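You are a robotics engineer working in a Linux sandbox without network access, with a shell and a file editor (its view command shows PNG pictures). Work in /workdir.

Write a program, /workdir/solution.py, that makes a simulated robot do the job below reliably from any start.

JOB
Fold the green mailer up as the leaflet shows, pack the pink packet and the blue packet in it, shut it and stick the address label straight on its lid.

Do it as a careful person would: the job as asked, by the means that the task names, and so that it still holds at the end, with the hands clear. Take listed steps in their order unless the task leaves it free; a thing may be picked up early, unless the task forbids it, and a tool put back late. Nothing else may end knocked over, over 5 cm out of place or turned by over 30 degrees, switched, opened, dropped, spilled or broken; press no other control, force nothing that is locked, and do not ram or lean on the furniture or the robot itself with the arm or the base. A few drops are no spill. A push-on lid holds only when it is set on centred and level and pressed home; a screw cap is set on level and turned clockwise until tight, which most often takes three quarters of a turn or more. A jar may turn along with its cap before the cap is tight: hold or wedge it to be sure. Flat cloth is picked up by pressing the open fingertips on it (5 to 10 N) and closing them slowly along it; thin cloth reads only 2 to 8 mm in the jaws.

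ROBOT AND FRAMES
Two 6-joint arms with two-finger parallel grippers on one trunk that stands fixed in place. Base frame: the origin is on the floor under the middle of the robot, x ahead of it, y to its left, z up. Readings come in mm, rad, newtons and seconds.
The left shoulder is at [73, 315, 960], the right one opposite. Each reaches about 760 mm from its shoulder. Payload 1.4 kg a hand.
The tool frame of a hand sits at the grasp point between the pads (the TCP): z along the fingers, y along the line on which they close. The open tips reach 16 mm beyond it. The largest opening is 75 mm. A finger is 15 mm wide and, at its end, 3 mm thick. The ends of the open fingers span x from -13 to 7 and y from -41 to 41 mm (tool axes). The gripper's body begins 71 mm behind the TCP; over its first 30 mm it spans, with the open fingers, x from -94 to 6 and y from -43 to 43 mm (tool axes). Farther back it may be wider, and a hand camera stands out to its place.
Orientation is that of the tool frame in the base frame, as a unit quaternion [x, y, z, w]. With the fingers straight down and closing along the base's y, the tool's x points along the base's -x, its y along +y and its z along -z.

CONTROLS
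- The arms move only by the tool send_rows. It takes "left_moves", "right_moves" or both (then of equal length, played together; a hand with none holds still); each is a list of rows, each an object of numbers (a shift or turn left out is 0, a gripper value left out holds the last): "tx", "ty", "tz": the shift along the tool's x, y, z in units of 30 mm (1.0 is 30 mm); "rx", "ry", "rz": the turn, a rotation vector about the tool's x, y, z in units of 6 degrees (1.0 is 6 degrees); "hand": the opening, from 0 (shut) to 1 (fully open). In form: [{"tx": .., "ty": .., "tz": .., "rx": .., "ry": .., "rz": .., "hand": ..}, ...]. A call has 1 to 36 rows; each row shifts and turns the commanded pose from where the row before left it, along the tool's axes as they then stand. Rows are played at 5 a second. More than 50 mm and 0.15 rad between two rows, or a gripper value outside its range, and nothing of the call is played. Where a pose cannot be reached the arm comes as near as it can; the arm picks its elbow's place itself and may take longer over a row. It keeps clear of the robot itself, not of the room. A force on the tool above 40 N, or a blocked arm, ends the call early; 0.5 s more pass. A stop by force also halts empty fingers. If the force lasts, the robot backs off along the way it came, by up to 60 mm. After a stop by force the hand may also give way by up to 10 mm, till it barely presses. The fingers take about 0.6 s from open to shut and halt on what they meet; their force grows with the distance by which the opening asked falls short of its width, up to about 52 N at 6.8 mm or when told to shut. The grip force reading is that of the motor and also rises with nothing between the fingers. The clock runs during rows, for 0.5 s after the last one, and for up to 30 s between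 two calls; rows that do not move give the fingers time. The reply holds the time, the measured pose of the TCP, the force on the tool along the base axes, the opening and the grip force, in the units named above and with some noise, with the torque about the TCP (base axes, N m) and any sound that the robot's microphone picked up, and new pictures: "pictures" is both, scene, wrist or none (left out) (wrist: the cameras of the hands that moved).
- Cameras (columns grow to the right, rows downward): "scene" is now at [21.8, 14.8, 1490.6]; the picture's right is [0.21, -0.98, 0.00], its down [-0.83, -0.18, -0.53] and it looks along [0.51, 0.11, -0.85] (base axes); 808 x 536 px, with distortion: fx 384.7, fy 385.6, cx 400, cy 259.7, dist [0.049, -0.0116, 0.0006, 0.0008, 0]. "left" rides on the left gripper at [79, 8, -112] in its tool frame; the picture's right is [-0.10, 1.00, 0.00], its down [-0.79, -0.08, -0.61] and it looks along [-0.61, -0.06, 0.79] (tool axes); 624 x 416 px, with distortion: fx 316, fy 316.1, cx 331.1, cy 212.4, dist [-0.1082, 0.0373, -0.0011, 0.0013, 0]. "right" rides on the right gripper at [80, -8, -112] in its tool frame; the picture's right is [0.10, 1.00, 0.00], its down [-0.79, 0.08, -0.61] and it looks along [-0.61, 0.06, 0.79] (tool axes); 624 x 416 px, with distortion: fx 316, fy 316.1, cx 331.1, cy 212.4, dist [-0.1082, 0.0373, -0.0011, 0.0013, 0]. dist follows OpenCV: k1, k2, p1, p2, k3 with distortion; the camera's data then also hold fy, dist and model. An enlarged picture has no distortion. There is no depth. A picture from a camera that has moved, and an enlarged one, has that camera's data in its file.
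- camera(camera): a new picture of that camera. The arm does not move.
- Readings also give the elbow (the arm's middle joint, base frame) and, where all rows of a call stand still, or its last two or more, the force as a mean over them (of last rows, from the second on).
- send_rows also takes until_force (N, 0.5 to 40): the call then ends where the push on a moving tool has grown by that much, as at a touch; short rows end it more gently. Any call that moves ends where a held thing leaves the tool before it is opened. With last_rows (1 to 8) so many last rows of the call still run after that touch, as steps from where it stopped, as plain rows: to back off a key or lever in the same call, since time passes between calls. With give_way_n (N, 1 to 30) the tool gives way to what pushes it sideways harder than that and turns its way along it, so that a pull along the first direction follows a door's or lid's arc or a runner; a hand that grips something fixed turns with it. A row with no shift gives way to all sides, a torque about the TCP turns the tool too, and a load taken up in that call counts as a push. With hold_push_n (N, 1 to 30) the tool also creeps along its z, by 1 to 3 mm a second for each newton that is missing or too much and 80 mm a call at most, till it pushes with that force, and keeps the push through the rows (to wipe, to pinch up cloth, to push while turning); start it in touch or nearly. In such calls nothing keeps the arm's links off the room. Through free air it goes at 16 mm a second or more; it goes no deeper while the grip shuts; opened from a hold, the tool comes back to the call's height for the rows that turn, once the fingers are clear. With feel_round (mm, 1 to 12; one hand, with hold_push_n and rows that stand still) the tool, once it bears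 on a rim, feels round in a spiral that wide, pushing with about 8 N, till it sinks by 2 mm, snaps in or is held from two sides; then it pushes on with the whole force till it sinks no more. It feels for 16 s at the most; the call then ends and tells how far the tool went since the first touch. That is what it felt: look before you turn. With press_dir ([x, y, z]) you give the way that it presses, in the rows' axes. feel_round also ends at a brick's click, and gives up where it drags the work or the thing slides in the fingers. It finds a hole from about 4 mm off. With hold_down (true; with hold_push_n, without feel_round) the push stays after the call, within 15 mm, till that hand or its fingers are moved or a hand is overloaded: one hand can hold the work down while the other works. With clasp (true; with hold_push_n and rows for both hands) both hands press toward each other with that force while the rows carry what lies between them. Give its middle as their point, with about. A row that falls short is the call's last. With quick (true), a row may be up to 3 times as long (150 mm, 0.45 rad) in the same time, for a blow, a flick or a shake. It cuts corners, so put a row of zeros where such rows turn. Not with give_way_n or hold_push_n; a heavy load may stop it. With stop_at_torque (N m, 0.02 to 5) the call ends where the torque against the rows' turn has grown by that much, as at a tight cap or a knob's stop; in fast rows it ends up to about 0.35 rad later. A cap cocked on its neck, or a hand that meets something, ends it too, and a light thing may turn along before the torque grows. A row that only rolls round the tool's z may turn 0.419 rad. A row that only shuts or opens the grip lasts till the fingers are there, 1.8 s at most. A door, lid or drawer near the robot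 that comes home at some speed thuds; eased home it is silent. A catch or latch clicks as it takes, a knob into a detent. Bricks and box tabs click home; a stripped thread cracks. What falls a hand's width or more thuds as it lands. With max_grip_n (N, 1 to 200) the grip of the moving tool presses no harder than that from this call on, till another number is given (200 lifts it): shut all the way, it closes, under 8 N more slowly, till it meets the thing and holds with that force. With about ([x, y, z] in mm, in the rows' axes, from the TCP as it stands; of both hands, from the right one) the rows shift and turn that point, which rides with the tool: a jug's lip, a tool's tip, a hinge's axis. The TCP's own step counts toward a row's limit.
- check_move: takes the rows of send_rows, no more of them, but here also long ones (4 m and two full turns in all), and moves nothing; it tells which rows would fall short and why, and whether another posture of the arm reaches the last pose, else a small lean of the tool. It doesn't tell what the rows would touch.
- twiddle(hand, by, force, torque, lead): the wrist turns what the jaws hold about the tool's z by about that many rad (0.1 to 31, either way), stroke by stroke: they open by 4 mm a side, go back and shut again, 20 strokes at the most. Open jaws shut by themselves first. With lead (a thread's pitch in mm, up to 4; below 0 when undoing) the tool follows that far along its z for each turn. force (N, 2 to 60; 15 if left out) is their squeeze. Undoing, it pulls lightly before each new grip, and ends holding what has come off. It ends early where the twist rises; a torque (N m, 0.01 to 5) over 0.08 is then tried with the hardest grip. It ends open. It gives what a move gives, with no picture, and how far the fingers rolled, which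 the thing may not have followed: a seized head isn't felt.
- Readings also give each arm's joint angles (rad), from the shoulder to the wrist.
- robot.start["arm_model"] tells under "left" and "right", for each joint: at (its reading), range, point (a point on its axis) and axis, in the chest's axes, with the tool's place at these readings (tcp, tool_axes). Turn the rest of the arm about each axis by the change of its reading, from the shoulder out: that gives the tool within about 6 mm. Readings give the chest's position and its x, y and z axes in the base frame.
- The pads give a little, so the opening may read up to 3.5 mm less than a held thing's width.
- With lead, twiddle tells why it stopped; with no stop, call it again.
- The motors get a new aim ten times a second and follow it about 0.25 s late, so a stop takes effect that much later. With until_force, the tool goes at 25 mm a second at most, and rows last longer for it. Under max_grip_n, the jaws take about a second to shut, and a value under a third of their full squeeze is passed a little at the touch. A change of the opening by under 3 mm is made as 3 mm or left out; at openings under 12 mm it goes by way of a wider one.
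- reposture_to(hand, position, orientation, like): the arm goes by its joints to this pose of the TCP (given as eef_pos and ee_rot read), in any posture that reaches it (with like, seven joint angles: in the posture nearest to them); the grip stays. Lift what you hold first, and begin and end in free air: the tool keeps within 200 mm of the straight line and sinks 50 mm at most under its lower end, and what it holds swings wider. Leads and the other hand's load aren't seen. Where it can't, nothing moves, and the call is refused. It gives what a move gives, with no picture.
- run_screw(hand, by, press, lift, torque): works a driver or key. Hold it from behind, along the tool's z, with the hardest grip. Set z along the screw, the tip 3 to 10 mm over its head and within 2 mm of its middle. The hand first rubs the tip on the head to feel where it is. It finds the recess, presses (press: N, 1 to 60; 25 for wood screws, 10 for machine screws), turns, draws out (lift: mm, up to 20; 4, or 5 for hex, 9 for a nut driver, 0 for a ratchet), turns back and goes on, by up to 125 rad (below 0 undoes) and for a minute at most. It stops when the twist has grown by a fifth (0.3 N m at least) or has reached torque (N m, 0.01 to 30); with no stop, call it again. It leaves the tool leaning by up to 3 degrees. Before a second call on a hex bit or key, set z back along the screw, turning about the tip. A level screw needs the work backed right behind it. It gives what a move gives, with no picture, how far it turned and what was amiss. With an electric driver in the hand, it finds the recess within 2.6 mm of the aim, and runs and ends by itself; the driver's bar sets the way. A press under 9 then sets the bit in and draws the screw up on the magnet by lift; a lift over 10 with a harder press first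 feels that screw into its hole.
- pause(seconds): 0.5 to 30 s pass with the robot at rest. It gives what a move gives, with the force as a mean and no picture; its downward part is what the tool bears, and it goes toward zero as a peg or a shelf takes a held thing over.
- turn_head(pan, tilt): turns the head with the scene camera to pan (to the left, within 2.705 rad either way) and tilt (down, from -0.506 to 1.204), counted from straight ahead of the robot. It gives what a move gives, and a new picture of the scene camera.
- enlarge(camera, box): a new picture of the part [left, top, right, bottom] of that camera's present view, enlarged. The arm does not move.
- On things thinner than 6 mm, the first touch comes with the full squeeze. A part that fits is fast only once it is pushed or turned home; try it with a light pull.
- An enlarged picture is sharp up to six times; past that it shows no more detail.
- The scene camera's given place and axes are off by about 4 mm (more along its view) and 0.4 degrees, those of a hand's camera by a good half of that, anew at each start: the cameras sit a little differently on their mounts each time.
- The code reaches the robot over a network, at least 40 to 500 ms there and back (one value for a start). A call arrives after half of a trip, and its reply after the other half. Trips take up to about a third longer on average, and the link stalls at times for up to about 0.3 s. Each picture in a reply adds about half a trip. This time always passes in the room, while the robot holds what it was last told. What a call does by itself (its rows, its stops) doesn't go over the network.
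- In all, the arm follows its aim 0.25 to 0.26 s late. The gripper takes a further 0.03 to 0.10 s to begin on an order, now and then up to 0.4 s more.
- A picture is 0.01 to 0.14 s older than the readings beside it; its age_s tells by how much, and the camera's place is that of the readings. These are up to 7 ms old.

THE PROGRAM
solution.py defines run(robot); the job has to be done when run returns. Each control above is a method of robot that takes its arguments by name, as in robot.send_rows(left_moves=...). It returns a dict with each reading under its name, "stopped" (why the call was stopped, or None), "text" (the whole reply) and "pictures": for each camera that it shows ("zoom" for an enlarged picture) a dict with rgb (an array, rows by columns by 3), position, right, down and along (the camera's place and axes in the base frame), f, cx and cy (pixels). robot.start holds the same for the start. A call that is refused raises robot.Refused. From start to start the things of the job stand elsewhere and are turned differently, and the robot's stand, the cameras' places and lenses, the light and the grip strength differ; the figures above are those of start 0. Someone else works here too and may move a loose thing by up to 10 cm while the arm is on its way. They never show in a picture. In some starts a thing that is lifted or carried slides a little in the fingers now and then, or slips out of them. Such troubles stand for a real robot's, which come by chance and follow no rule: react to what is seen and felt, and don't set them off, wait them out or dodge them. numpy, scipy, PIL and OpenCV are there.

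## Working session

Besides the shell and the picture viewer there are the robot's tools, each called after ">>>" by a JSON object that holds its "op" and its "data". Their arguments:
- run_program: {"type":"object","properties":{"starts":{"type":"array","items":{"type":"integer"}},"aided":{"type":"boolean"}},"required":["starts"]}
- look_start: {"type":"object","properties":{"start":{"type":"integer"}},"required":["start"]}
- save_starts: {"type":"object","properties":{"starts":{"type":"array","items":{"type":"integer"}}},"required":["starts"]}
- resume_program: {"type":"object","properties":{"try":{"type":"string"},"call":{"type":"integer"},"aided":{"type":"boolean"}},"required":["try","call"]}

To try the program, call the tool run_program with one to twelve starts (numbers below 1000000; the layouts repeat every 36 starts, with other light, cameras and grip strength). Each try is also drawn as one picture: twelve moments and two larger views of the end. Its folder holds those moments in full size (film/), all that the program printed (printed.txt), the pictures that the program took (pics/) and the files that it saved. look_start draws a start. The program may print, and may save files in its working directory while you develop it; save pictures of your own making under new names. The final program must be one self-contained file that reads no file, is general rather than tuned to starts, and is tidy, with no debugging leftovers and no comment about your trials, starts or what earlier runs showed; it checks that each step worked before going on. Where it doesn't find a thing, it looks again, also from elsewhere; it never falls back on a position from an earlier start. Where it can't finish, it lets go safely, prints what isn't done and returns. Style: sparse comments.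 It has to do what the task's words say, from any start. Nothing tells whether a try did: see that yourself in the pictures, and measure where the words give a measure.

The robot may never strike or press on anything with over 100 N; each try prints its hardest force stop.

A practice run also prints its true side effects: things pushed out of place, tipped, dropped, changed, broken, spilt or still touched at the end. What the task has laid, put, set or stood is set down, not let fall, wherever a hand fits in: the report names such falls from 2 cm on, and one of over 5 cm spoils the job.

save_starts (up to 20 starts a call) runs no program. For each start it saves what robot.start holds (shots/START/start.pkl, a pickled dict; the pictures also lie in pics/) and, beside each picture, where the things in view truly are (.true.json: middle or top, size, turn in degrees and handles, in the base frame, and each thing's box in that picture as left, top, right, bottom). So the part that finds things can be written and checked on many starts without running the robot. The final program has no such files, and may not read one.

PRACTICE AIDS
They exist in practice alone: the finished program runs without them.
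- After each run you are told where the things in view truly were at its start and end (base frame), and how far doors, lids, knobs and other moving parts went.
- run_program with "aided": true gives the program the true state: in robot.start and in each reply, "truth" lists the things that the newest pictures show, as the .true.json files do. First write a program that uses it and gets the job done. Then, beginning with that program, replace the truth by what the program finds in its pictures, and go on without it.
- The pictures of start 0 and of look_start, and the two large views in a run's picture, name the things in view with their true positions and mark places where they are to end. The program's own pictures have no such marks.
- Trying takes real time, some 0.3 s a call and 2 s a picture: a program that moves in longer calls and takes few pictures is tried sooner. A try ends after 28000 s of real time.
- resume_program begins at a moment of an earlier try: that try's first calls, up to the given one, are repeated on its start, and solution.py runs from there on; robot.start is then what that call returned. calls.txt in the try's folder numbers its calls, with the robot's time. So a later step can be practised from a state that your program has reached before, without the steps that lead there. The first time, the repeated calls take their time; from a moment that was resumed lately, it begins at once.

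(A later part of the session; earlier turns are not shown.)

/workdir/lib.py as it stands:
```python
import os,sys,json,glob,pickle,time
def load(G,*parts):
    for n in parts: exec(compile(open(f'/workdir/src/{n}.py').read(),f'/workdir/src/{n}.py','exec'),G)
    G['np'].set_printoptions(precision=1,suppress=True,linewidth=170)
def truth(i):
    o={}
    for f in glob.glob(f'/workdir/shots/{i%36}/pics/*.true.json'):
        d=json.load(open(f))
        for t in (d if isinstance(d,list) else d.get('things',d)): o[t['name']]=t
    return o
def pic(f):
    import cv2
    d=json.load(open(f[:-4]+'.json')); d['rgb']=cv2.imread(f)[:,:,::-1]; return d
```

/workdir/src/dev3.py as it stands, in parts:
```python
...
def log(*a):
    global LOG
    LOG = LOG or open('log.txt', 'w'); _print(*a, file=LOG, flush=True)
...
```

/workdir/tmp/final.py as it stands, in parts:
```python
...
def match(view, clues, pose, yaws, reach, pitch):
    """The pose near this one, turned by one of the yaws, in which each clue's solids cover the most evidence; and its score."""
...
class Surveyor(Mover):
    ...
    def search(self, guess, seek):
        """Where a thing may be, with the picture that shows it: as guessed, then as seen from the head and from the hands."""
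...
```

```bash
cd /workdir && cat > tmp/bk.py <<'E'
import re,glob,sys
for f in sorted(sum((glob.glob(f'runs/{r}_start*/log.txt') for r in sys.argv[1:]),[])):
    T=open(f).read(); steps=re.split(r'(?m)^== ',T)
    idx=[i for i,s in enumerate(steps) if 'raise the back wall |' in s[:40]]
    if not idx: continue
    s=steps[idx[-1]]
    looks=re.findall(r'look s\d+ .*true (\[.*?\]) (-?\d+)(.*)',s)
    if not looks: continue
    back=re.search(r'back=(\d+)',looks[-1][2])
    be=re.findall(r'[LR]be=(-?\d+)',''.join(re.findall(r'(?m)^  (?:glance|look).*',s[-400:]+steps[min(idx[-1]+1,len(steps)-1)][:900])))
    last=re.findall(r'l miss (\[.*?\]) F (\[.*?\])',s)
    seats=[len(re.findall(r'  seat ',x)) for x in steps if 'lock the' in x[:30]]
    tops=re.findall(r'[LR]t=\d+',''.join(x for x in steps if re.match(r'\d+ (pack|crease|fold the \w+ wing|tuck|take|stick|rub)',x)))
    print(f[5:-8].ljust(14),looks[-1][0],looks[-1][1],'oor' if 'out of reach' in s else '   ','back',back and back[1],be[:1],last[-1] if last else '', 'stand',T.count('stand the back wall up |'),'seats',seats,sorted(set(tops)))
E
python3 tmp/bk.py 092 095 096 100 103 104 107
```

```text
092_start119   [369, -153, 741] -86     back None ['-36'] ('[ 3.6 -9.6  6.3]', '[13. -0.  0.]') stand 1 seats [4, 1] []
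092_start40    [381, -67, 741] -97     back None ['-44'] ('[ 4.5 -5.2 -1.6]', '[13. -0. -0.]') stand 1 seats [1, 1] []
092_start43    [390, -72, 741] -92     back None ['-44'] ('[1.3 0.4 2. ]', '[13.  0.  0.]') stand 1 seats [1, 1] []
092_start44    [383, -16, 741] -82     back None ['-43'] ('[ 3.9 -9.9 -6.8]', '[13. -0. -0.]') stand 1 seats [1, 1] []
092_start48    [380, -24, 741] -86     back None ['-43'] ('[  1.7 -12.2  11.2]', '[13. -0. -0.]') stand 1 seats [1, 1] ['Lt=86']
092_start49    [378, -40, 741] -93     back None ['-44'] ('[ 5.3 -9.7 -1.4]', '[13. -0. -0.]') stand 1 seats [1, 1] []
092_start50    [381, -122, 741] -79     back None ['-44'] ('[ 2.1 -6.8  4.8]', '[13.  0. -0.]') stand 1 seats [1, 1] []
092_start54    [368, 13, 741] -88     back None ['-37'] ('[ 4.5 -5.5  7.9]', '[13. -0. -0.]') stand 1 seats [1, 1] []
092_start56    [377, 30, 744] -79     back None ['1']  stand 0 seats [] []
092_start67    [400, -1, 741] -89     back None ['-43'] ('[ 2.6 -6.1 -3.3]', '[13. -0. -0.]') stand 1 seats [1, 1] []
092_start69    [376, 48, 741] -79     back None ['-40'] ('[  1.9 -12.2  11.9]', '[13.  0.  0.]') stand 1 seats [1, 1] []
092_start75    [380, -61, 741] -93     back None ['-45'] ('[-1.8 -9.2  1. ]', '[13.  0.  0.]') stand 1 seats [1, 1] ['Lt=87']
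095_start36    [404, -3, 741] -86     back None ['-32'] ('[  2.2 -10.2  -0.5]', '[13. -0. -0.]') stand 1 seats [1, 1] []
095_start51    [374, -87, 741] -85     back None ['-43'] ('[1.3 0.6 3.3]', '[13. -0. -0.]') stand 1 seats [1, 1] []
095_start52    [389, 6, 741] -87     back None ['-43'] ('[ 2.1 -7.1 -0.3]', '[13.  0. -0.]') stand 1 seats [1, 1] []
095_start53    [374, -5, 741] -88     back None ['-44'] ('[ 2.7 -0.5  1.2]', '[13. -0. -0.]') stand 1 seats [1, 1] []
095_start55    [374, -26, 741] -91     back None ['-42'] ('[ 3.7 -4.8  2.1]', '[13. -0. -0.]') stand 1 seats [1, 1] []
095_start57    [352, -148, 742] -84     back 83 ['-15'] ('[ 4.6 -3.2  0.4]', '[13.  0.  0.]') stand 5 seats [4, 1] []
095_start58    [376, -169, 741] -102     back None ['-45'] ('[ 1.8 -9.  -3.8]', '[13. -0.  0.]') stand 1 seats [1, 1] []
095_start59    [368, -139, 741] -81     back None ['-44'] ('[ 2.3 -5.7 -2.2]', '[13. -0. -0.]') stand 1 seats [1, 1] []
095_start60    [382, -111, 742] -94     back None ['-42'] ('[  3.1 -12.8  -4.6]', '[13.  0. -0.]') stand 1 seats [1, 1] []
095_start64    [387, -60, 742] -76     back None ['-43'] ('[ 1.8 -5.5 -1.2]', '[13. -0. -0.]') stand 1 seats [1, 1] []
095_start70    [380, 3, 741] -87     back None ['-43'] ('[ 3.3 -6.   2.5]', '[13.  0.  0.]') stand 1 seats [1, 1] []
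095_start71    [399, -74, 741] -94     back None ['-44'] ('[ 3.5 -5.  -2.1]', '[13.  0.  0.]') stand 1 seats [1, 1] []
096_start101   [415, -24, 741] -91     back None ['-44'] ('[ 5.7 -8.8  0.1]', '[13. -0. -0.]') stand 1 seats [1, 1] ['Lt=85']
096_start102   [389, -71, 741] -76     back None ['-42'] ('[  1.4 -10.3  -1.7]', '[13.  0.  0.]') stand 1 seats [1, 1] []
096_start104   [368, -120, 741] -86     back None ['-44'] ('[  1.1 -13.9  -7.4]', '[13.  0. -0.]') stand 1 seats [1, 1] []
096_start241   [402, -9, 741] -89     back None ['-44'] ('[ 1.3 -3.5 -0.7]', '[13.  0. -0.]') stand 1 seats [1, 1] []
096_start73    [363, -66, 741] -85     back None ['-43'] ('[ 3.5 -2.9  0.8]', '[13.  0. -0.]') stand 1 seats [1, 1] []
096_start74    [381, -113, 741] -95     back None ['-44'] ('[  2.4 -14.8  -5.6]', '[13. -0.  0.]') stand 1 seats [1, 1] []
096_start77    [373, 32, 741] -83     back None ['-43'] ('[ 3.4 -4.6  0.2]', '[13. -0. -0.]') stand 1 seats [1, 1] []
096_start78    [385, 2, 741] -84     back None ['-43'] ('[ 3.5 -9.9 -4.7]', '[13.  0. -0.]') stand 1 seats [1, 1] []
096_start81    [364, -49, 741] -91     back None ['-43'] ('[ 5.  -9.3  1.8]', '[13.  0. -0.]') stand 1 seats [1, 1] []
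096_start82    [371, -63, 741] -95     back None ['-44'] ('[ 2.3 -9.7 -5.4]', '[13. -0. -0.]') stand 1 seats [1, 1] []
096_start98    [423, -1, 741] -86     back None ['-44'] ('[  1.6 -11.8  -4.5]', '[13. -0. -0.]') stand 1 seats [1, 1] []
096_start99    [388, -37, 741] -91     back None ['-44'] ('[ 4.2 -7.4 -1.9]', '[13. -0.  0.]') stand 1 seats [1, 1] []
100_start111   [378, -58, 741] -93     back None ['-44'] ('[ 1.2 -5.4  3.7]', '[13.  0. -0.]') stand 1 seats [1, 1] []
100_start112   [377, -125, 742] -87     back None ['-26'] ('[  6.4 -10.4  -2.7]', '[13.  0. -0.]') stand 1 seats [3, 1] []
100_start115   [379, -68, 741] -89     back None ['-43'] ('[ 0.8 -1.   3.6]', '[13.  0. -0.]') stand 1 seats [1, 0, 1] []
100_start116   [366, -75, 741] -78 oor back None ['-14'] ('[  3.4 -11.7  -1.2]', '[13.  0. -0.]') stand 1 seats [2, 1] []
100_start121   [385, -42, 741] -90     back None ['-44'] ('[ -1.2 -12.7  -3.2]', '[13.  0. -0.]') stand 1 seats [1, 1] []
100_start123   [396, -53, 741] -95     back None ['-44'] ('[-5.   9.5 13.3]', '[13. -0. -0.]') stand 1 seats [1, 1] []
100_start126   [371, 14, 741] -89     back None ['-40'] ('[  1.4 -13.    3.5]', '[13. -0. -0.]') stand 1 seats [1, 1] []
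100_start128   [389, 32, 741] -80     back None ['-42'] ('[ 0.7 -7.3  0.2]', '[13. -0. -0.]') stand 1 seats [1, 1] []
100_start129   [393, -82, 741] -87     back None ['-44'] ('[ 3.8 -5.2 -0. ]', '[13. -0. -0.]') stand 1 seats [1, 1] []
100_start138   [398, -43, 741] -95     back None ['-44'] ('[ -3.5 -10.7  -0.7]', '[13. -0. -0.]') stand 1 seats [1, 1] ['Rt=85']
100_start141   [358, 45, 742] -81     back None ['-45'] ('[  3.8 -17.2  -2.6]', '[13. -0. -0.]') stand 1 seats [1, 1] ['Lt=86']
100_start155   [365, -154, 741] -85     back None ['-44'] ('[  0.9 -14.2  -7. ]', '[13. -0.  0.]') stand 1 seats [1, 1] []
103_start362   [379, -111, 741] -94     back None ['-44'] ('[  3.9 -14.2  -5.6]', '[13.  0.  0.]') stand 1 seats [1, 1] []
103_start363   [381, -61, 741] -93     back None ['-44'] ('[ 0.5 -6.   1.3]', '[13. -0. -0.]') stand 1 seats [1, 1] []
103_start364   [368, -33, 742] -76     back None ['-40'] ('[ 2.5 -6.8 -3. ]', '[13. -0.  0.]') stand 1 seats [1, 1] []
103_start367   [382, -107, 742] -78     back None ['-24'] ('[ -0.4 -27.5  -6.5]', '[13. -0.  0.]') stand 1 seats [1, 1] []
103_start382   [372, -186, 742] -94     back None ['-33'] ('[ 5.5 -7.4 -3.7]', '[13. -0.  0.]') stand 1 seats [0, 1, 0, 0, 0, 0, 0] []
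103_start385   [394, -8, 741] -88     back None ['-44'] ('[-0.4 -5.8 -8.8]', '[13. -0.  0.]') stand 1 seats [0, 1, 0, 1] []
103_start387   [370, -82, 741] -83     back None ['-43'] ('[ 3.6 -7.1 -7.4]', '[13. -0.  0.]') stand 1 seats [0, 1, 0, 1] []
103_start388   [364, -38, 741] -79     back None ['-42'] ('[ 1.8 -1.5  1.6]', '[13. -0.  0.]') stand 1 seats [0, 1, 0, 0, 0, 0, 0] []
103_start393   [367, 52, 741] -79     back None ['-44'] ('[  0.5 -13.3   0. ]', '[13.  0.  0.]') stand 1 seats [0, 1, 0, 1] []
103_start394   [384, 3, 741] -87     back None ['-44'] ('[ 0.9 -4.1  4.8]', '[13. -0.  0.]') stand 0 seats [] []
103_start395   [379, -120, 741] -93     back None ['-44'] ('[ 4.4 -7.  -1.8]', '[13.  0.  0.]') stand 1 seats [0, 1, 0, 1] []
103_start396   [406, 2, 741] -87     back None ['-21'] ('[  1.3 -10.7   1.1]', '[13. -0. -0.]') stand 2 seats [0, 1, 0, 0, 0, 0, 0] []
104_start1016  [386, -23, 741] -88     back None ['-43'] ('[ 1.9 -4.5 -1.8]', '[13. -0. -0.]') stand 1 seats [0, 1, 0, 3, 1] []
104_start1019  [373, -158, 741] -83     back None ['-44'] ('[ -0.  -14.3  -7.6]', '[13.  0. -0.]') stand 1 seats [0, 3, 1, 0, 1] []
104_start1020  [378, -22, 741] -85     back None ['-44'] ('[  3.8 -10.2  -1.6]', '[13. -0. -0.]') stand 1 seats [0, 1, 0, 1] []
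104_start1026  [369, 13, 741] -89     back None ['-38'] ('[  1.9 -14.3  -2. ]', '[13. -0.  0.]') stand 1 seats [0, 1, 0, 3, 3] ['Lt=94']
104_start1028  [384, 31, 741] -80     back None ['-42'] ('[ 3.4 -8.5 -1.9]', '[13. -0. -0.]') stand 1 seats [0, 1, 0, 1] []
104_start1029  [361, -142, 741] -87     back None ['-37'] ('[3.7 3.3 3.8]', '[13. -0. -0.]') stand 1 seats [0, 1, 0, 1] []
104_start394   [380, 3, 741] -87     back None ['-44'] ('[ 0.5 -4.1  0.7]', '[13.  0. -0.]') stand 1 seats [1, 1] []
104_start409   [379, -62, 741] -85     back None ['-44'] ('[  1.1 -12.5  -4.2]', '[13.  0. -0.]') stand 1 seats [1, 1] []
104_start411   [438, -118, 741] -67     back None ['-39'] ('[ 3.8 -1.6  2.9]', '[13.  0. -0.]') stand 1 seats [1, 1] []
104_start420   [389, -96, 741] -96     back None ['-40'] ('[ 2.1 -7.5  1.3]', '[13.  0. -0.]') stand 1 seats [1, 1] []
104_start426   [370, -78, 741] -79     back None ['-41'] ('[  1.5 -10.1  -2.1]', '[13. -0. -0.]') stand 1 seats [1, 1] []
104_start430   [383, 0, 741] -87     back None ['-44'] ('[-0.3 -7.2  3.1]', '[13. -0. -0.]') stand 1 seats [1, 1] []
107_start1003  [391, 4, 741] -85     back None ['-44'] ('[ 1.6 -6.6 -1. ]', '[13. -0. -0.]') stand 1 seats [1, 1] []
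107_start1010  [383, -112, 741] -95     back None ['-44'] ('[  3.5 -13.8  -2.5]', '[13. -0. -0.]') stand 1 seats [1, 1] []
107_start1013  [370, 30, 741] -83     back None ['-43'] ('[ 3.9 -3.  -0.6]', '[13.  0.  0.]') stand 1 seats [1, 1] []
107_start2001  [370, -95, 742] -76     back None ['-44'] ('[ 2.1 -9.5 -1.9]', '[13. -0.  0.]') stand 1 seats [1, 1] []
107_start2023  [388, -63, 741] -90     back None ['-44'] ('[-1.6 -3.3  1.7]', '[13. -0. -0.]') stand 1 seats [1, 1] []
107_start3005  [368, -39, 741] -74     back None ['-43'] ('[2.  0.5 3. ]', '[13. -0.  0.]') stand 1 seats [1, 1] []
107_start3015  [347, -21, 741] -83 oor back None ['-13'] ('[ 6.4 -9.4  1.3]', '[13.  0.  0.]') stand 1 seats [3, 3, 1] ['Rt=82']
107_start3026  [378, -128, 741] -85     back None ['-32'] ('[  2.4 -13.1  -1. ]', '[13. -0. -0.]') stand 1 seats [1, 1] []
107_start4005  [327, -44, 741] -90 oor back None ['-13'] ('[ 4.3 -9.2 -1.7]', '[13. -0.  0.]') stand 1 seats [3, 3, 3, 3, 3, 1] ['Rt=80']
107_start4020  [356, -118, 741] -89     back None ['-42'] ('[ 3.6 -9.8 -8.3]', '[13. -0. -0.]') stand 1 seats [1, 1] []
107_start435   [373, -84, 741] -87     back None ['-44'] ('[ -0.1 -14.8  -1. ]', '[13. -0. -0.]') stand 1 seats [1, 1] []
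107_start436   [370, -122, 741] -84     back None ['-44'] ('[ 3.8 -7.8 -3.3]', '[13.  0. -0.]') stand 1 seats [1, 1] []
```

```bash
cd /workdir && grep -h -B3 -A3 "^!!.*force" runs/107_start2023/log.txt | cut -c1-220; for f in runs/{092,095,096,100,103,104,107}_start*/log.txt; do awk -v f=$f '/^==/{s=$0} /^!!.*(force|blocked)/{print f, substr(s,1,40), substr($0,1,150)}' $f; done; awk '/== 5 /{p=1} /== 6 /{p=0} p' runs/107_start435/log.txt | cut -c1-170
```

```text
== 2 lift the front wall | call 134 t 340.9 real 487 cpu 13
  plan lift the front wall [1, 45, 0] {}
  glance s045 225 1 [379, -64, 740] -91 true [377, -62, 741] -91 
!! 369.7 stopped in row 10 (right hand): the force on the tool passed its limit at 40 N (the readings are from after the stop); the commanded pose is now the measured one
  REST OFF right 11 1.3
  look s046 339 0 [383, -64, 740] -91 true [381, -61, 742] -91 
== 3 lift the front wall | call 149 t 377.9 real 542 cpu 13
runs/092_start69/log.txt == 3 lift the front wall | call 128 t 29 !! 306.4 stopped in row 5 (right hand): the force on the tool passed its limit at 41 N (the readings are from after the stop); the commanded pose is n
runs/092_start69/log.txt == 5 raise the front wall | call 151 t 3 !! 365.6 stopped in row 4 (right hand): the force on the tool passed its limit at 43 N (the readings are from after the stop); the commanded pose is n
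runs/095_start57/log.txt == 5 raise the back wall | call 233 t 49 !! 598.9 stopped in row 1 (left hand): the arm was blocked; the commanded pose is now the measured one
runs/095_start57/log.txt == 5 raise the back wall | call 233 t 49 !! 601.9 stopped in row 9 (left hand): the arm was blocked; the commanded pose is now the measured one
runs/095_start59/log.txt == 3 lift the front wall | call 125 t 27 !! 298.8 stopped in row 10 (right hand): the force on the tool passed its limit at 40 N (the readings are from after the stop); the commanded pose is 
runs/096_start241/log.txt == 2 lift the front wall | call 111 t 21 !! 238.3 stopped in row 10 (right hand): the force on the tool passed its limit at 40 N (the readings are from after the stop); the commanded pose is 
runs/100_start112/log.txt == 6 raise the back wall | call 230 t 54 !! 664.3 stopped in row 1 (left hand): the arm was blocked; the commanded pose is now the measured one
runs/100_start115/log.txt == 15 lock the left side | call 483 t 99 !! 1057.1 stopped in row 8 (right hand): the force on the tool passed its limit at 40 N (the readings are from after the stop); the commanded pose is 
runs/100_start123/log.txt == 2 lift the front wall | call 178 t 43 !! 459.7 stopped in row 10 (right hand): the force on the tool passed its limit at 40 N (the readings are from after the stop); the commanded pose is 
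runs/103_start382/log.txt == 4 raise the back wall | call 196 t 47 !! 581.2 stopped in row 1 (left hand): the arm was blocked; the commanded pose is now the measured one
runs/103_start382/log.txt == 16 lock the left side | call 607 t 13 !! 1396.2 stopped in row 2 (right hand): the force on the tool passed its limit at 43 N (the readings are from after the stop); the commanded pose is 
runs/103_start388/log.txt == 17 lock the left side | call 646 t 11 !! 1237.1 stopped in row 4 (right hand): the force on the tool passed its limit at 40 N (the readings are from after the stop); the commanded pose is 
runs/103_start396/log.txt == 19 lock the left side | call 579 t 12 !! 1270.4 stopped in row 2 (right hand): the force on the tool passed its limit at 40 N (the readings are from after the stop); the commanded pose is 
runs/104_start1029/log.txt == 4 raise the back wall | call 198 t 42 !! 529.3 stopped in row 1 (left hand): the arm was blocked; the commanded pose is now the measured one
runs/104_start411/log.txt == 5 raise the back wall | call 244 t 51 !! 580.9 the right forearm leant on something, up to 6 N | stopped in row 1 (left hand): the arm was blocked; the commanded pose is now the measured o
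runs/107_start2023/log.txt == 2 lift the front wall | call 134 t 34 !! 369.7 stopped in row 10 (right hand): the force on the tool passed its limit at 40 N (the readings are from after the stop); the commanded pose is 
== 5 fold the left back ear | call 210 t 407.1 real 794 cpu 19
  elsewhere fold an ear -4.0 -0.0 [ 1. 11.  3.]
  plan move the box [1, 0, 0, 5, -4, -4] {}
  glance s044 232 17 [379, -86, 740] -88 true [373, -84, 741] -87 Lbe=-44 Lfe=-28 Rbe=-44 Rfe=-28 front=93 lid=-31
  look s045 408 6 [366, 11, 740] -88 true [359, 14, 741] -87 Lbe=-44 Lfe=-28
  plan fold an ear [41, -17, -52, 4, 20, 35, 0, 89] {'left fingers': (-2, 1)}
  glance s046 317 10 [366, 11, 740] -87 true [359, 14, 741] -87 Lbe=-44 Lfe=-28 Rbe=-44 Rfe=-28 lid=-31
     l miss [-2.5  3.8 -2.4] F [0.5 0.  0. ] extra [-0.4] read [ 2.  -0.6 -1.9]
     l miss [-5.5  4.1 -4.4] F [ 1.  0. -0.] extra [-1.2] read [1.8 0.4 0.1]
     l miss [-4.7  2.9 -3.8] F [ 1.  0. -0.] extra [-1.8] read [ 1.  -0.7 -1.8]
     l miss [-1.5  2.5 -1.9] F [ 1.  0. -0.] extra [-2.1] read [ 1.5 -1.1 -2. ]
     l miss [ 4.7  1.8 -0.7] F [1.2 0.  0. ] extra [-1.4] read [ 2.7  0.5 -0.7]
     l miss [ 2.1  0.9 -1.5] F [1.2 0.  0. ] extra [-1.1] read [ 1.9  0.3 -1.4]
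     l miss [ 2.6 -1.1 -2.7] F [1.2 0.  0. ] extra [-0.8] read [ 2.7 -0.8 -1.5]
     l miss [21.3  4.5 -2.5] F [ 1.2  0.  -0. ] extra [2.6] read [ 5.2  0.3 -3. ]
     l miss [20.5  4.2 -2.8] F [ 1.2  0.  -0. ] extra [3.] read [ 9.3 -3.7 -0.7]
     l miss [20.1  3.9 -2.8] F [ 1.2  0.  -0. ] extra [3.] read [ 8.3 -3.7  1.6]
FAILED the card does not follow the hand 
* s047 failed [359, 14, 741] -87 Lbe=14 Lfe=-28 Rbe=-44 Rfe=-28 back=99 open [0.0, 0.0]
  look s048 390 6 [366, 11, 740] -87 true [359, 14, 741] -87 Lfe=-28
```

```bash
cd /workdir && grep -n "prepare" src/{pack,arrange,fold,lid,label}.py | cut -c1-150; sed -n 60,211p src/lid.py; cat src/label.py
```

```text
src/arrange.py:205:    def prepare(self, what, make, ranges, others=(), ways=((),)):
src/fold.py:53:        way = self.prepare("lift the front wall", lambda *s: [self.stage(spanning(*state, *s)) for state in states],
src/fold.py:88:        settings = self.prepare("raise the front wall", stages, [(35, 20, 55), (0, -15, 15), (25, 0, 45), (-30, -45, -25)] + PIN[1:])
src/fold.py:162:        settings = self.prepare("raise the back wall", stages, hang_ranges + grip_ranges)
src/fold.py:237:        lean, pin = np.split(np.array(self.prepare("fold an ear", stages, leans + PIN, others)), 2)
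src/fold.py:262:        most, *grip = self.prepare("tip the box", lambda most, *grip: [rocked(a, *grip) for a in (0, most / 2, most)],
src/fold.py:286:        grip = self.prepare("stand the back wall up", stages, [(25, 5, 45)], ways=open_sides)
src/fold.py:321:        settings = self.prepare("roll a side wall", stages, SQUEEZE + PIN)
src/fold.py:338:        v, back, *pin = self.prepare("take a side wall", partial(self.locking, side), SQUEEZE + PIN)
src/lid.py:24:            self.carry(colour, course, [(8, 0, 16), (7, 3, 9), (u, u - 1, u + 1)], self.plan if inside else self.prepare)
src/lid.py:172:        settings = self.prepare("shut the lid", stages, ranges)
src/label.py:42:        camera, slant, dip, *_ = self.prepare("stick the label on", stages, [(30, -30, 55), (8, 6, 50), *LAYING], ways=[(-1,), (1,)])
src/label.py:105:        lean = self.prepare("rub the label down", lambda *s: [self.stage({self.left: self.rubbing(*at, *s)}) for at in dabs[::2]], PI
            touches = [twisted(angle, *grip) for angle, _, _ in states]
            return [self.stage({arm: backed(t, -away * t.pose[:3, 2], opening=opening), **holder}, {flap: angle})
                    for t, (angle, opening, away) in zip(touches, states)]

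        start = self.angles[flap]
        spot = [(30, 0, 48), (268, 260, 276), (60, 5, 90)] if flap == "tuck" else [(103, 97, 108), (190, 170, 200), (30, -10, 70)]
        grip = self.present("crease a flap of the lid", -side, stages, spot + [(0, 0, 35)])
        flat = twisted(start, *grip)
        self.grasp(arm, flat, -45 * flat.pose[:3, 2], 60)
        self.glide(*[{arm: twisted(angle, *grip)} for angle in np.linspace(start, 102, 11)])
        self.snap("twisted")
        self.robot.pause(seconds=3)
        self.glide(*[{arm: twisted(angle, *grip)} for angle in (87, 71, 56)])
        self.angles[flap] = 55
        self.leave(arm, -45 * arm.goal[:3, 2], 24)
        self.rest(arm)
        self.leave(self.hand(-side), 65 * UP, 24)

    def clamping(self, side, lid, u, v, slant, opening=0.0, place=None):
        """The hand on the lid and a wing that is folded onto it, one finger lying against the lid."""
        angles, place = {**self.angles, "lid": lid, ("wing", side): 172}, self.place if place is None else place
        grip = shifted(gripping(side * u, v, 90 + side * (90 + slant), -side), max(2, opening / 2 - 4) * UP)
        touch = Touch(place @ panel_pose("lid", angles) @ grip, opening, on=("lid", ("wing", side)))
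        return self.stage({self.hand(side): touch}, angles, place)

    def unclamping(self, side, lid, grip, place=None):
        stage = self.clamping(side, lid, *grip, 70, place)
        return [stage._replace(hands={arm: backed(t, k * side * stage.place[:3, 0]) for arm, t in stage.hands.items()}) for k in (0, 55)]

    def flatten_wing(self, side):
        """Fold a creased wing onto the lid, so briefly that it will stay just past the square, as a stop for the tuck."""
        arm, other, lid = self.hand(side), self.hand(-side), self.angles["lid"]

        def pushing(away, force, *grip):
            outward = side * self.place[:3, 0]
            return {arm: backed(self.clamping(side, lid, *grip).hands[arm], away * outward, opening=64, force=-force * outward)}

        def stages(holder, *grip):
            pushes = [self.clamping(side, lid, *grip)._replace(hands={**pushing(away, 0, *grip), **holder}) for away in (68, 0)]
            return [*pushes, self.clamping(side, lid if side > 0 else SWING, *grip)]

        grip = self.present("flatten a wing", -side, stages, [(44, 38, 48), (190, 176, 200), (0, -30, 30)])
        self.travel(arm, pushing(68, 0, *grip)[arm])
        self.glide(*[pushing(*state, *grip) for state in ((54, 0), (27, 3.5), (0, 2.5))], step=7)
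        self.snap("pushed")
        self.glide(self.clamping(side, lid, *grip, 30).hands, rows=3)
        self.snap("half")
        if not 20 < arm.opening < 36:
            raise Failed("a wing did not fold")
        self.angles["wing", side] = 95
        if side > 0:
            self.glide(self.clamping(side, lid, *grip).hands, rows=3)
            self.hold(arm, 3)
        else:
            self.leave(other, 65 * UP, 24)
            self.rest(other)
            self.snap("alone")
            self.swing_lid(grip)
        self.wings_in.add(side)
        self.glide(*[stage.hands for stage in self.unclamping(side, self.angles["lid"], grip)], rows=8)
        if side > 0:
            self.leave(other, 65 * UP, 24)

    def swing_lid(self, grip):
        """While the left hand squeezes its wing, it bends the lid forward and slides the box to where it can let go."""
        def returning(*spot):
            places = [between(self.place, self.spot(*spot), share) for share in (0, 0.1, 0.4, 0.75, 1)]
            back = [self.clamping(-1, angle, *grip, place=place) for angle, place in zip(np.linspace(SWING, 14, 5), places)]
            eased = [self.clamping(-1, 14, *grip, opening, places[-1]) for opening in (18, 36)]
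            return [*back, *eased, *self.unclamping(-1, 14, grip, places[-1])]

        spot = self.plan("let the lid go", returning, [*SPOT[:2], (28, 0, 45)])
        forward = [self.clamping(-1, angle, *grip) for angle in np.linspace(self.angles["lid"], SWING, 9)]
        dwell = forward[-1:] * (8 - round(gap(self.place, self.spot(*spot))[0] / 60))
        touches = [stage.hands[self.left] for stage in forward + dwell + returning(*spot)[:-2]]
        touches[1:-2] = [touch._replace(force=-2.5 * UP) for touch in touches[1:-2]]
        self.glide(*[{self.left: touch} for touch in touches], pace=2.2)
        self.place, self.angles["lid"] = self.spot(*spot), 14
        self.snap("swung")

    def shut_lid(self):
        """With the left hand as a stop behind the box, one right finger bends the tuck in and the other lowers the lid."""
        left, right = self.arms
        lid, rest = self.angles["lid"], np.clip(self.angles["tuck"], 52, 72)
        if lid < 5:
            self.wings_in.clear()
            raise Failed("a wing has caught on a side wall")

        def stopping(u, *lean):
            return Touch(self.place @ posed(leaning(*lean, -1), [u, 63, 44]), on=("back", "lid"))

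        def tucking(angle, tuck, depth, u, lean, back):
            moments = {"lid": 0.6 * crease_moment("lid", angle, lid) + np.interp(angle, [43, 62], [0, 240]),
                       "tuck": 0.85 * crease_moment("tuck", tuck, rest)}
            R = turn([-1, 0, 0], back) @ leaning(lean, 0, 90)
            touch = self.nudging({"lid": angle, "tuck": tuck}, "tuck", u, depth, R, 50, 1, 2, moments)._replace(on=("lid", "tuck"))
            return touch._replace(axes=touch.axes[[1, 0, 2]], free=1) if tuck > 105 else touch

        def shutting(angle, push, u, lean, _):
            back, opening = np.interp(angle, [76, 80], [-9, -3]), np.interp(angle, [76, 80], [50, 72])
            touch = self.nudging({"lid": angle}, "lid", u, 45, turn([-1, 0, 0], back) @ leaning(lean, 0, 90), opening, -1, 2)
            return touch._replace(force=-push * UP, on=("lid", "tuck"))

        def stages(*settings):
            hand, stop = settings[:3], stopping(settings[0], *settings[3:])
            first = self.stage({right: backed(tucking(*course[0], *hand), 30 * UP), left: backed(stop, 25 * self.place[:3, 1] + 15 * UP)})
            later = [self.stage({right: tucking(*state, *hand), left: stop}, {"lid": state[0], "tuck": state[1]}) for state in course[3::4]]
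            return [first, *later, self.stage({right: shutting(90, 12, *hand), left: stop}, {"lid": 90, "tuck": 90})]

        course = [(*state, 11) for state in [*np.linspace((lid, rest), (40, rest + 14), 4), (42, 82), (44, 92), (45, 102)]]
        course += [(46, 112, 14), (52, 112, 16), (58, 112, 18), (63, 112, 18), (66, 112, 18)]
        ranges = [(18, 14, 30), (20, 0, 45), (-26, -40, -15), (55, 20, 75), (25, 10, 50), (80, -90, 130)]
        settings = self.prepare("shut the lid", stages, ranges)
        hand, stop, behind = settings[:3], stopping(settings[0], *settings[3:]), self.place[:3, 1]
        self.approach(left, stop, 25 * behind + 15 * UP, self.glance)
        self.glance()
        self.approach(right, backed(tucking(*course[0], *hand), 8 * UP), 30 * UP)
        steps = [{right: tucking(*state, *hand)} for state in course]
        self.guide(steps[:5], limit=1)
        self.glide({left: stop._replace(force=-4 * behind), **steps[5]}, rows=4)
        self.snap("tuck", "right")
        self.glide(steps[6], rows=3)
        self.guide(steps[7:], limit=4, give=2)
        self.snap("tuck", "right")
        self.angles["lid"], self.angles["tuck"] = 70, 102
        self.glide(*[{left: backed(stop, 6 * behind), right: shutting(angle, 5, *hand)} for angle in (76, 80)], rows=5)
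        self.snap("free", "right")
        self.guide([{right: shutting(angle, 4, *hand)} for angle in (84, 89)], limit=6)
        self.angles["lid"], self.angles["tuck"] = 85, 93
        self.push_home(right, shutting(90, 0, *hand))
        self.leave(left, 25 * behind + 15 * UP)

    def push_home(self, arm, touch):
        for push in (12, 17, 22):
            self.glide({arm: touch._replace(force=-push * UP)}, rows=4)
            self.take(self.robot.pause(seconds=8))
            self.snap("pressed", arm.name)
            self.noted("home", arm.miss(touch.at), arm.force)
            if arm.miss(touch.at)[2] > -2:
                self.angles.update(dict.fromkeys(["lid", "tuck", ("wing", 1), ("wing", -1)], 90))
                break
        self.leave(arm, 70 * UP)

    def press_lid(self):
        def pressing(side, *lean):
            return {self.hand(side): Touch(self.place @ posed(leaning(*lean, side), [0, -30, 68]), force=-8 * UP, on=("lid", "tuck"))}

        settings = self.plan("press the lid", lambda *s: [self.stage(pressing(*s))], PIN[1:], ways=[(1,), (-1,)])
        (arm, touch), = pressing(*settings).items()
        self.travel(arm, backed(touch, 70 * UP))
        self.glide({arm: touch}, step=5)
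        self.push_home(arm, touch)
LABEL_SPOT = np.array([18.0, 1.5, 64.0])
LAYING = [(24, 23, 50), *PIN[1:]]


def label_grip(label, dip, camera, slant, droop=0.0):
    """Fingers on the label's near corner, bending it up by `dip`; the rest of it slopes by `droop`."""
    near = tipped([0, 46, 0], [-1, 0, 0], droop) @ tipped([0, -15, 0], [-1, 0, 0], dip - droop)
    return Touch(label @ near @ shifted(gripping(-33 * camera, -32, 90 - camera * slant, camera), -CARD / 2 * UP))


class Labeller(Closer):
    label_hold = None
    label_laid = label_rubbed = False

    def rubbing(self, u, v, *lean):
        return Touch(self.place @ posed(leaning(*lean, -1), LABEL_SPOT + [u, v, 2]), force=-7 * UP, near=25)

    def laying(self, camera, slant, dip, *pin):
        laid = label_grip(self.place @ frame(None, LABEL_SPOT), dip, camera, slant)._replace(on=("lid", "tuck", "front"))
        return [self.stage({self.right: backed(laid, d, opening=12), self.left: self.rubbing(0, 5, *pin)})
                for d in (NONE, -35 * self.place[:3, 1] + 15 * UP)] + [self.stage({self.right: backed(laid, 90 * UP)})]

    def take_label(self):
        """Pinch the label's free corner, roll it off its backing and lift it."""
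        right, label = self.right, self.find("label")

        def peeling(roll, lift, camera, slant, dip):
            move = label @ shifted(tipped([-camera * 17, 0, 0], [0, camera, 0], roll), [camera * lift / 5.4, 0, lift]) @ inverse(label)
            return {right: carried(label_grip(label, dip, camera, slant), move)}

        def stages(camera, slant, dip, *lay):
            around = label_grip(label, dip, camera, slant)._replace(opening=18 + dip)
            hands = {right: around}, {right: backed(around, -25 * label[:3, 1])}, peeling(16, 55, camera, slant, dip)
            return [*map(self.stage, hands), *self.laying(camera, slant, *lay)]

        def still_there():
            points = apply(label, Chart((-44, -40), (45, 85), 4, 0).points)
            if wooden(self.view_round(points.reshape(-1, 3)).sample(points), self.wood).mean() > 0.025:
                raise Failed("the label was moved")

        self.furnish("label")
        camera, slant, dip, *_ = self.prepare("stick the label on", stages, [(30, -30, 55), (8, 6, 50), *LAYING], ways=[(-1,), (1,)])
        self.furnish()
        taken = label_grip(label, dip, camera, slant)
        self.approach(right, backed(taken, NONE, opening=14 + dip), -25 * label[:3, 1], still_there)
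        self.snap("around", "right")
        for roll, pull in ((16, 3), (22, 6), (30, 9)):
            rolled, lifted = (peeling(roll, lift, camera, slant, dip) for lift in (0, 16))
            self.glide({right: taken}, rolled, {right: lifted[right]._replace(force=pull * UP)}, lifted, rows=5, max_grip_n=200)
            self.settle(right, tries=2)
            self.snap("peeled", "right")
            self.noted("peel", right.miss(), right.force)
            if right.miss()[2] < 8:
                break
        else:
            self.glide({right: taken})
            self.leave(right, -40 * label[:3, 1], 14 + dip)
            raise Failed("the label does not come off the feeder")
        self.label_hold = camera, slant
        with suppress(Failed):
            self.glide(peeling(roll, 55, camera, slant, dip), step=6)
            self.glide({right: label_grip(shifted(label, 90 * UP), dip, camera, slant, dip)})

    def lay_label(self):
        """Set the label's far edge on the lid, lower the rest, and hold it down while the fingers come away."""
        left, right = self.arms
        dip, *pin = self.plan("lay the label", partial(self.laying, *self.label_hold), LAYING)

        def over(height, droop=dip):
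            return {right: label_grip(self.place @ frame(None, LABEL_SPOT + height * UP), dip, *self.label_hold, droop)}

        self.travel(right, over(60)[right], 60)
        if self.label_at(self.loose["label"]) is not None:
            self.label_hold = None
            raise Failed("the label stayed on the feeder")
        self.glance()
        self.glide(over(20))
        self.settle(right)
        self.snap("over")
        self.glide(*[over(0, droop) for droop in np.linspace(dip, 1, 7)], step=3)
        self.settle(right)
        self.snap("laid")
        self.press({left: self.rubbing(0, 5, *pin)})
        self.label_laid = True
        del self.loose["label"]
        self.leave(right, -35 * self.place[:3, 1] + 15 * UP, 12)
        self.snap("freed")
        self.rest(right)
        self.leave(left, 30 * UP)

    def label_at(self, guess):
        view, clues = self.view_round(guess[None, :3, 3], 100), label_clues(self.wood)[:1]
        pose, score = match(view, clues, guess, np.arange(-20, 20, 0.5), 24, 1.5)
        self.noted("find", "label at", view, pose, score)
        return pose if score > 0.5 else None

    def rub_label(self):
        spot = self.place @ frame(None, LABEL_SPOT)
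        label = self.label_at(spot)
        if label is None:
            self.label_hold = self.label_laid = None
            raise Failed("the label is not on the lid")
        off = inverse(spot) @ label
        dabs = apply(off, [(u, v, 0) for u in (-33, 0, 33) for v in (-31, 0, 31)])[:, :2]
        lean = self.prepare("rub the label down", lambda *s: [self.stage({self.left: self.rubbing(*at, *s)}) for at in dabs[::2]], PIN[1:])
        touches = [self.rubbing(*dab, *lean) for dab in dabs]
        self.travel(self.left, backed(touches[0], 30 * UP))
        strokes = [(backed(dab, 10 * UP), backed(dab, NONE), dab, dab, backed(dab, 10 * UP)) for dab in touches]
        self.glide(*[{self.left: touch} for stroke in strokes for touch in stroke], rows=2)
        self.label_rubbed = True
        self.noted("label", off[:3, 3], heading(off))
        if abs(heading(off)) > 5:
            print(f"The label is {abs(heading(off)):.0f} degrees askew.")
```

```bash
cd /workdir && cat dry.py | head -90; cat ck.py | head -30
```

```text
"""dry.py LAYOUT [words]: runs the job on a kinematic stand-in; draws the planned stages whose title has one of the words."""
import sys,pickle,os,time
os.environ['OMP_NUM_THREADS']=os.environ['OPENBLAS_NUM_THREADS']='1'
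sys.path.insert(0,'/workdir')
from lib import load,truth
load(globals(),*'core blank shape plan sight mover survey pack arrange fold lid label main dev3'.split())
cv2.setNumThreads(1)
RESUME={}; UNTIL=os.environ.get('UNTIL'); LIMIT=1e9; DRY=True; log=print; SHOTS=[]; WORDS=sys.argv[2:]
def draw(b,st,tag):
    polys=[]
    for n,T in folded(st.angles).items():
        o=np.array(PANELS[n][3],float); polys.append((apply(st.place@T,np.c_[o,np.full(len(o),1.5)]),(70,170,70)))
    sol=[(apply(t.pose,V),(200,140,90) if a.side>0 else (90,140,220)) for a,t in st.hands.items() for V in hand_shape(t.opening).solids]+[(V,(170,170,170)) for V in b.room.solids[4:] if V[:,2].max()<900]
    for V,col in sol:
        h=ConvexHull(V)
        for s,e in zip(h.simplices,h.equations): polys.append((V[s],tuple(float(c*(.65+.35*e[:3]@[-.4,.3,.85])) for c in col)))
    ims=[]; u=unit(st.place[:3,0]*[1,1,0]); v=np.cross(UP,u)
    for right,up in((u,v),(u,UP),(v,UP)):
        near=np.cross(right,up); im=np.full((250,310,3),245,np.uint8); c=st.place[:3,3]+30*v+[0,0,110]
        for V,col in sorted(polys,key=lambda p:(p[0]@near).mean()):
            p=np.c_[155+(V-c)@right*.6,150-(V-c)@up*.6].round().astype(np.int32); cv2.fillPoly(im,[p],col)
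            if len(V)>3: cv2.polylines(im,[p],True,(0,70,0),1)
        ims.append(im)
    cv2.putText(ims[0],tag,(4,16),0,.5,(0,0,0)); SHOTS.append(np.vstack(ims))
def drawn(b,what,stages):
    if any(w in what for w in WORDS):
        for st in stages: draw(b,st,what)
ROWS=[0]
class Any(float):
    def __lt__(a,b): return b not in(55,1)
    def __ge__(a,b): return False
    def __gt__(a,b): return True
def play(self,paths,grips=None,leads=None,pace=1,**o):
    st=self.parted(paths,grips or{},leads or{},pace); n=len(next(iter(st.values()))); ROWS[0]+=n*.2+.8; pace>1 and print("  quick rows",n)
    for a in paths:
        if self.sightings:
            w={}
            for i,(q,g,lead) in enumerate(st[a]):
                o=self.hand(a.side); op=(a.grip if g is None else g)*WIDEST; m=margins(self.stage({a:Touch(a.true_pose(q),op),o:Touch(o.true_pose(st[o][i][0]) if o in st else o.goal,o.grip*WIDEST)}),self.room)
                C,J=a.links(q+lead+LAG*a.way); m['cmd']=min(TRUNK.distances(apply(C,hand_shape(4*round(op/4)).points)).min()-14,TRUNK.distances(J[2:]).min()-58)
                P=apply(a.true_pose(q),hand_shape(4*round(op/4)).points); fixed=[k for k,V in enumerate(self.room.solids) if k>1 and V[:,2].max()>775]
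                m['fixed']=min(self.room.distances(P)[fixed].min(),self.room.distances(limbs(a,q)[1])[fixed].min()-45)-4; m['table']=m[a.name+' table']; m['hands']+=3
                for k in('cmd','fixed','table','hands'):
                    if m[k]<min(float(os.environ.get('NEAR',0)),w.get(k,[99])[0]): w[k]=(round(m[k]),i+1)
            if w: print('  NEAR',a.name,w,len(st[a]),' '.join(f'{f.name}:{f.lineno}' for f in traceback.extract_stack()[2:-1]))
        for r in self.rows(a,st[a]):
            d=30*np.linalg.norm([r['tx'],r['ty'],r['tz']]); t=np.radians(6)*np.linalg.norm([r['rx'],r['ry'],r['rz']])
            if d>49 or t>.147: print('ROW TOO LONG',d,t)
        a.q=a.aim+FLEX*a.lead/(1/STIFFNESS+FLEX); a.opening=Any(); a.read=a.links(a.q)[0]
    return True
class Fake:
    class Refused(Exception): pass
    def __init__(s,i): s.start=pickle.load(open(f'/workdir/shots/{i%36}/start.pkl','rb'))
    def __getattr__(s,n): return lambda **k:s.start if n!="pause" else {"text":""}
def calibrate(b):
    t=truth(LAYOUT); P=lambda n,z:frame(turn(UP,t[n]['yaw']),[*t[n]['centre'][:2],z])
    b.table=pickle.load(open('/workdir/tmp/tables.pkl','rb'))[LAYOUT]
    b.place=P('green mailer',740); b.loose={c:P(c+' packet',749) for c in PACKETS if c+' packet' in t}
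    for c in PACKETS: b.loose.setdefault(c,b.table@frame(None,[-400-100*(c=='pink'),-120,9]))
    b.loose['label']=b.loose['feeder']=P('address label',815) if 'address label' in t else b.table@frame(turn(UP,-90),[-330,-900,75])
    if not all(n in t for n in('address label','pink packet','blue packet')): print('GUESSED',[n for n in('address label','pink packet','blue packet') if n not in t])
    b.table=pickle.load(open('/workdir/tmp/tables.pkl','rb'))[LAYOUT]
    tall=lambda x,y:apply(b.table,np.r_[block((x,-25),y,(-50,0)),block((x+70,45),y,[270])])
    b.others=[tall(-215,(-535 if LAYOUT==10 else -455,-25)),tall(-220,(-1500,-1160)),apply(b.table,block((-420,-320),(-1200,-1070),(-50,35)))]
    b.furnish(); b.sightings=[1]
    for a in b.arms: b.play({a:[a.solve(b.resting(a).pose)]})
    print('table',mine(b.table),{n:mine(T) for n,T in b.loose.items() if n!='label'})
Body.clicks=property(lambda s:2,lambda s,v:None); Body.play=play; Body.relax=Body.settle=lambda *a,**k:None; Mover.drawn=drawn; Surveyor.calibrate=calibrate
Mover.trace=Mover.snap=Surveyor.glance=Surveyor.adjust=Surveyor.hand_view=lambda *a,**k:None
def look(b,*c): b.place=lying(*bearings(b.place))
Surveyor.look=look; Surveyor.find=lambda b,n:b.loose[n]
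_w=wooden; wooden=lambda c,w:_w(c,w)&(c.shape[1]>30); Surveyor.view_round=lambda b,*a:b.wide
fit_card=lambda v,p,a,*_:Fit(p,a,0,99,0,0); Surveyor.card_view=lambda b,p:setattr(b,'seen',0)
match=lambda v,c,pose,*a:(pose,1)
Labeller.label_at=lambda b,g:g if b.label_laid or not b.label_hold else None
_noted=noted
Mover.noted=lambda b,what,*a:None if what=='hover' else _noted(b,what,*a)
checkpoint=lambda b,n:print('==',n,mine(b.place),'%.0f s cpu %.0f'%(ROWS[0],time.process_time()))
def fail(b,what,*a):
    if what=='failed' and not os.environ.get('GO') and not (RAKED and RAKED.pop()): raise Until(str(a[0])+' '+' '.join(f'{f.name}:{f.lineno}' for f in traceback.extract_tb(a[0].__traceback__)[1:]))
    if what not in('hover','glance','lid off'): _noted(b,what,*a)
Mover.noted=fail
_rake=Carrier.rake
def rake(b,c):
    _rake(b,c); T=b.loose[c]; b.loose[c]=shifted(T,60*unit([400,max(260,240+b.place[1,3]),T[2,3]]-T[:3,3])); b.furnish(); RAKED.append(1)
Carrier.rake=rake; RAKED=[]
if __name__=='__main__':
    CK=sys.argv[1].split(':'); LAYOUT=int(CK[len(CK)>1])
    if len(CK)>1: checkpoint=lambda b,n,N=[0],c=checkpoint:(c(b,n),N.append(0),len(N)>2+int(os.environ.get('MORE',0)) and sys.exit())
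    try: b=restore(Fake(LAYOUT),f'/workdir/runs/{int(CK[0]):03d}_start{CK[1]}/ck_{CK[2]}.pkl') if len(CK)>1 else Worker(Fake(LAYOUT)); exec(os.environ.get("FIX","")); b.work(); print('DONE %.0f s cpu %.0f'%(ROWS[0],time.process_time()))
"""exec-able: B(run,start,ck) gives the worker of a checkpoint"""
import sys,os; sys.path.insert(0,'/workdir')
os.environ['OMP_NUM_THREADS']=os.environ['OPENBLAS_NUM_THREADS']='1'
from lib import load,truth,pic
load(globals(),*'core blank shape plan sight mover survey pack arrange fold lid label main dev3'.split())
log=print; UNTIL=None; LIMIT=1e9
class _R: start=None; Refused=Exception
def B(run,start,ck): return restore(_R(),f'/workdir/runs/{run:03d}_start{start}/ck_{ck}.pkl')
def zoom_of(run,start,snap):
    """the program's picture that a snap was drawn on"""
    import glob
    d=f'/workdir/runs/{run:03d}_start{start}'; s=cv2.imread(glob.glob(f'{d}/s{snap:03d}_*')[0]); best=None
    from PIL import Image
    for f in sorted(glob.glob(d+'/pics/*.png')):
        if Image.open(f).size==s.shape[1::-1]:
            e=np.abs(cv2.GaussianBlur(cv2.imread(f),(0,0),.7)[::3,::3].astype(int)-s[::3,::3]).mean()
            if best is None or e<best[0]: best=e,f
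    return pic(best[1])
def overlay(v,place,angles,k=1):
    im=cv2.resize(np.nan_to_num(v.rgb)[:,:,::-1].astype(np.uint8),None,fx=k,fy=k); P,N,_=contour(v.eye,place,angles); o,px=v.edges(P,N,7)
    for p,ok in zip(v.project(P),np.abs(o)<4.3*px): cv2.circle(im,tuple(int(round((c+.5)*k-.5)) for c in p),1,(255,255,0) if ok else (0,0,255),-1)
    q=v.project(P)*k; a,b=np.maximum(q.min(0)-25,0).astype(int),(q.max(0)+25).astype(int); return im[a[1]:b[1],a[0]:b[0]]
def side_by_side(*ims):
    h=max(i.shape[0] for i in ims); cv2.imwrite('/workdir/tmp/a.png',np.hstack([np.pad(i,((0,h-i.shape[0]),(0,4),(0,0))) for i in ims]))
def hand_pic(b,arm,run,start,snap):
    """a hand's picture as a View; sets the arm's joints from it"""
    p=zoom_of(run,start,snap); s=pickle.load(open(f'/workdir/shots/{start%36}/start.pkl','rb')); n=arm.name
    cam=inverse(frame(Rotation.from_quat(s[n+'_ee_rot']).as_matrix(),s[n+'_eef_pos']))@View(s['pictures'][n],np.eye(4)).pose
    arm.read=View(p,np.eye(4)).pose@inverse(cam); arm.q=arm.aim=arm.joints_for(arm.read); arm.lead=np.zeros(6)
    return View(p,arm.pose@arm.mount@inverse(arm.read))
```

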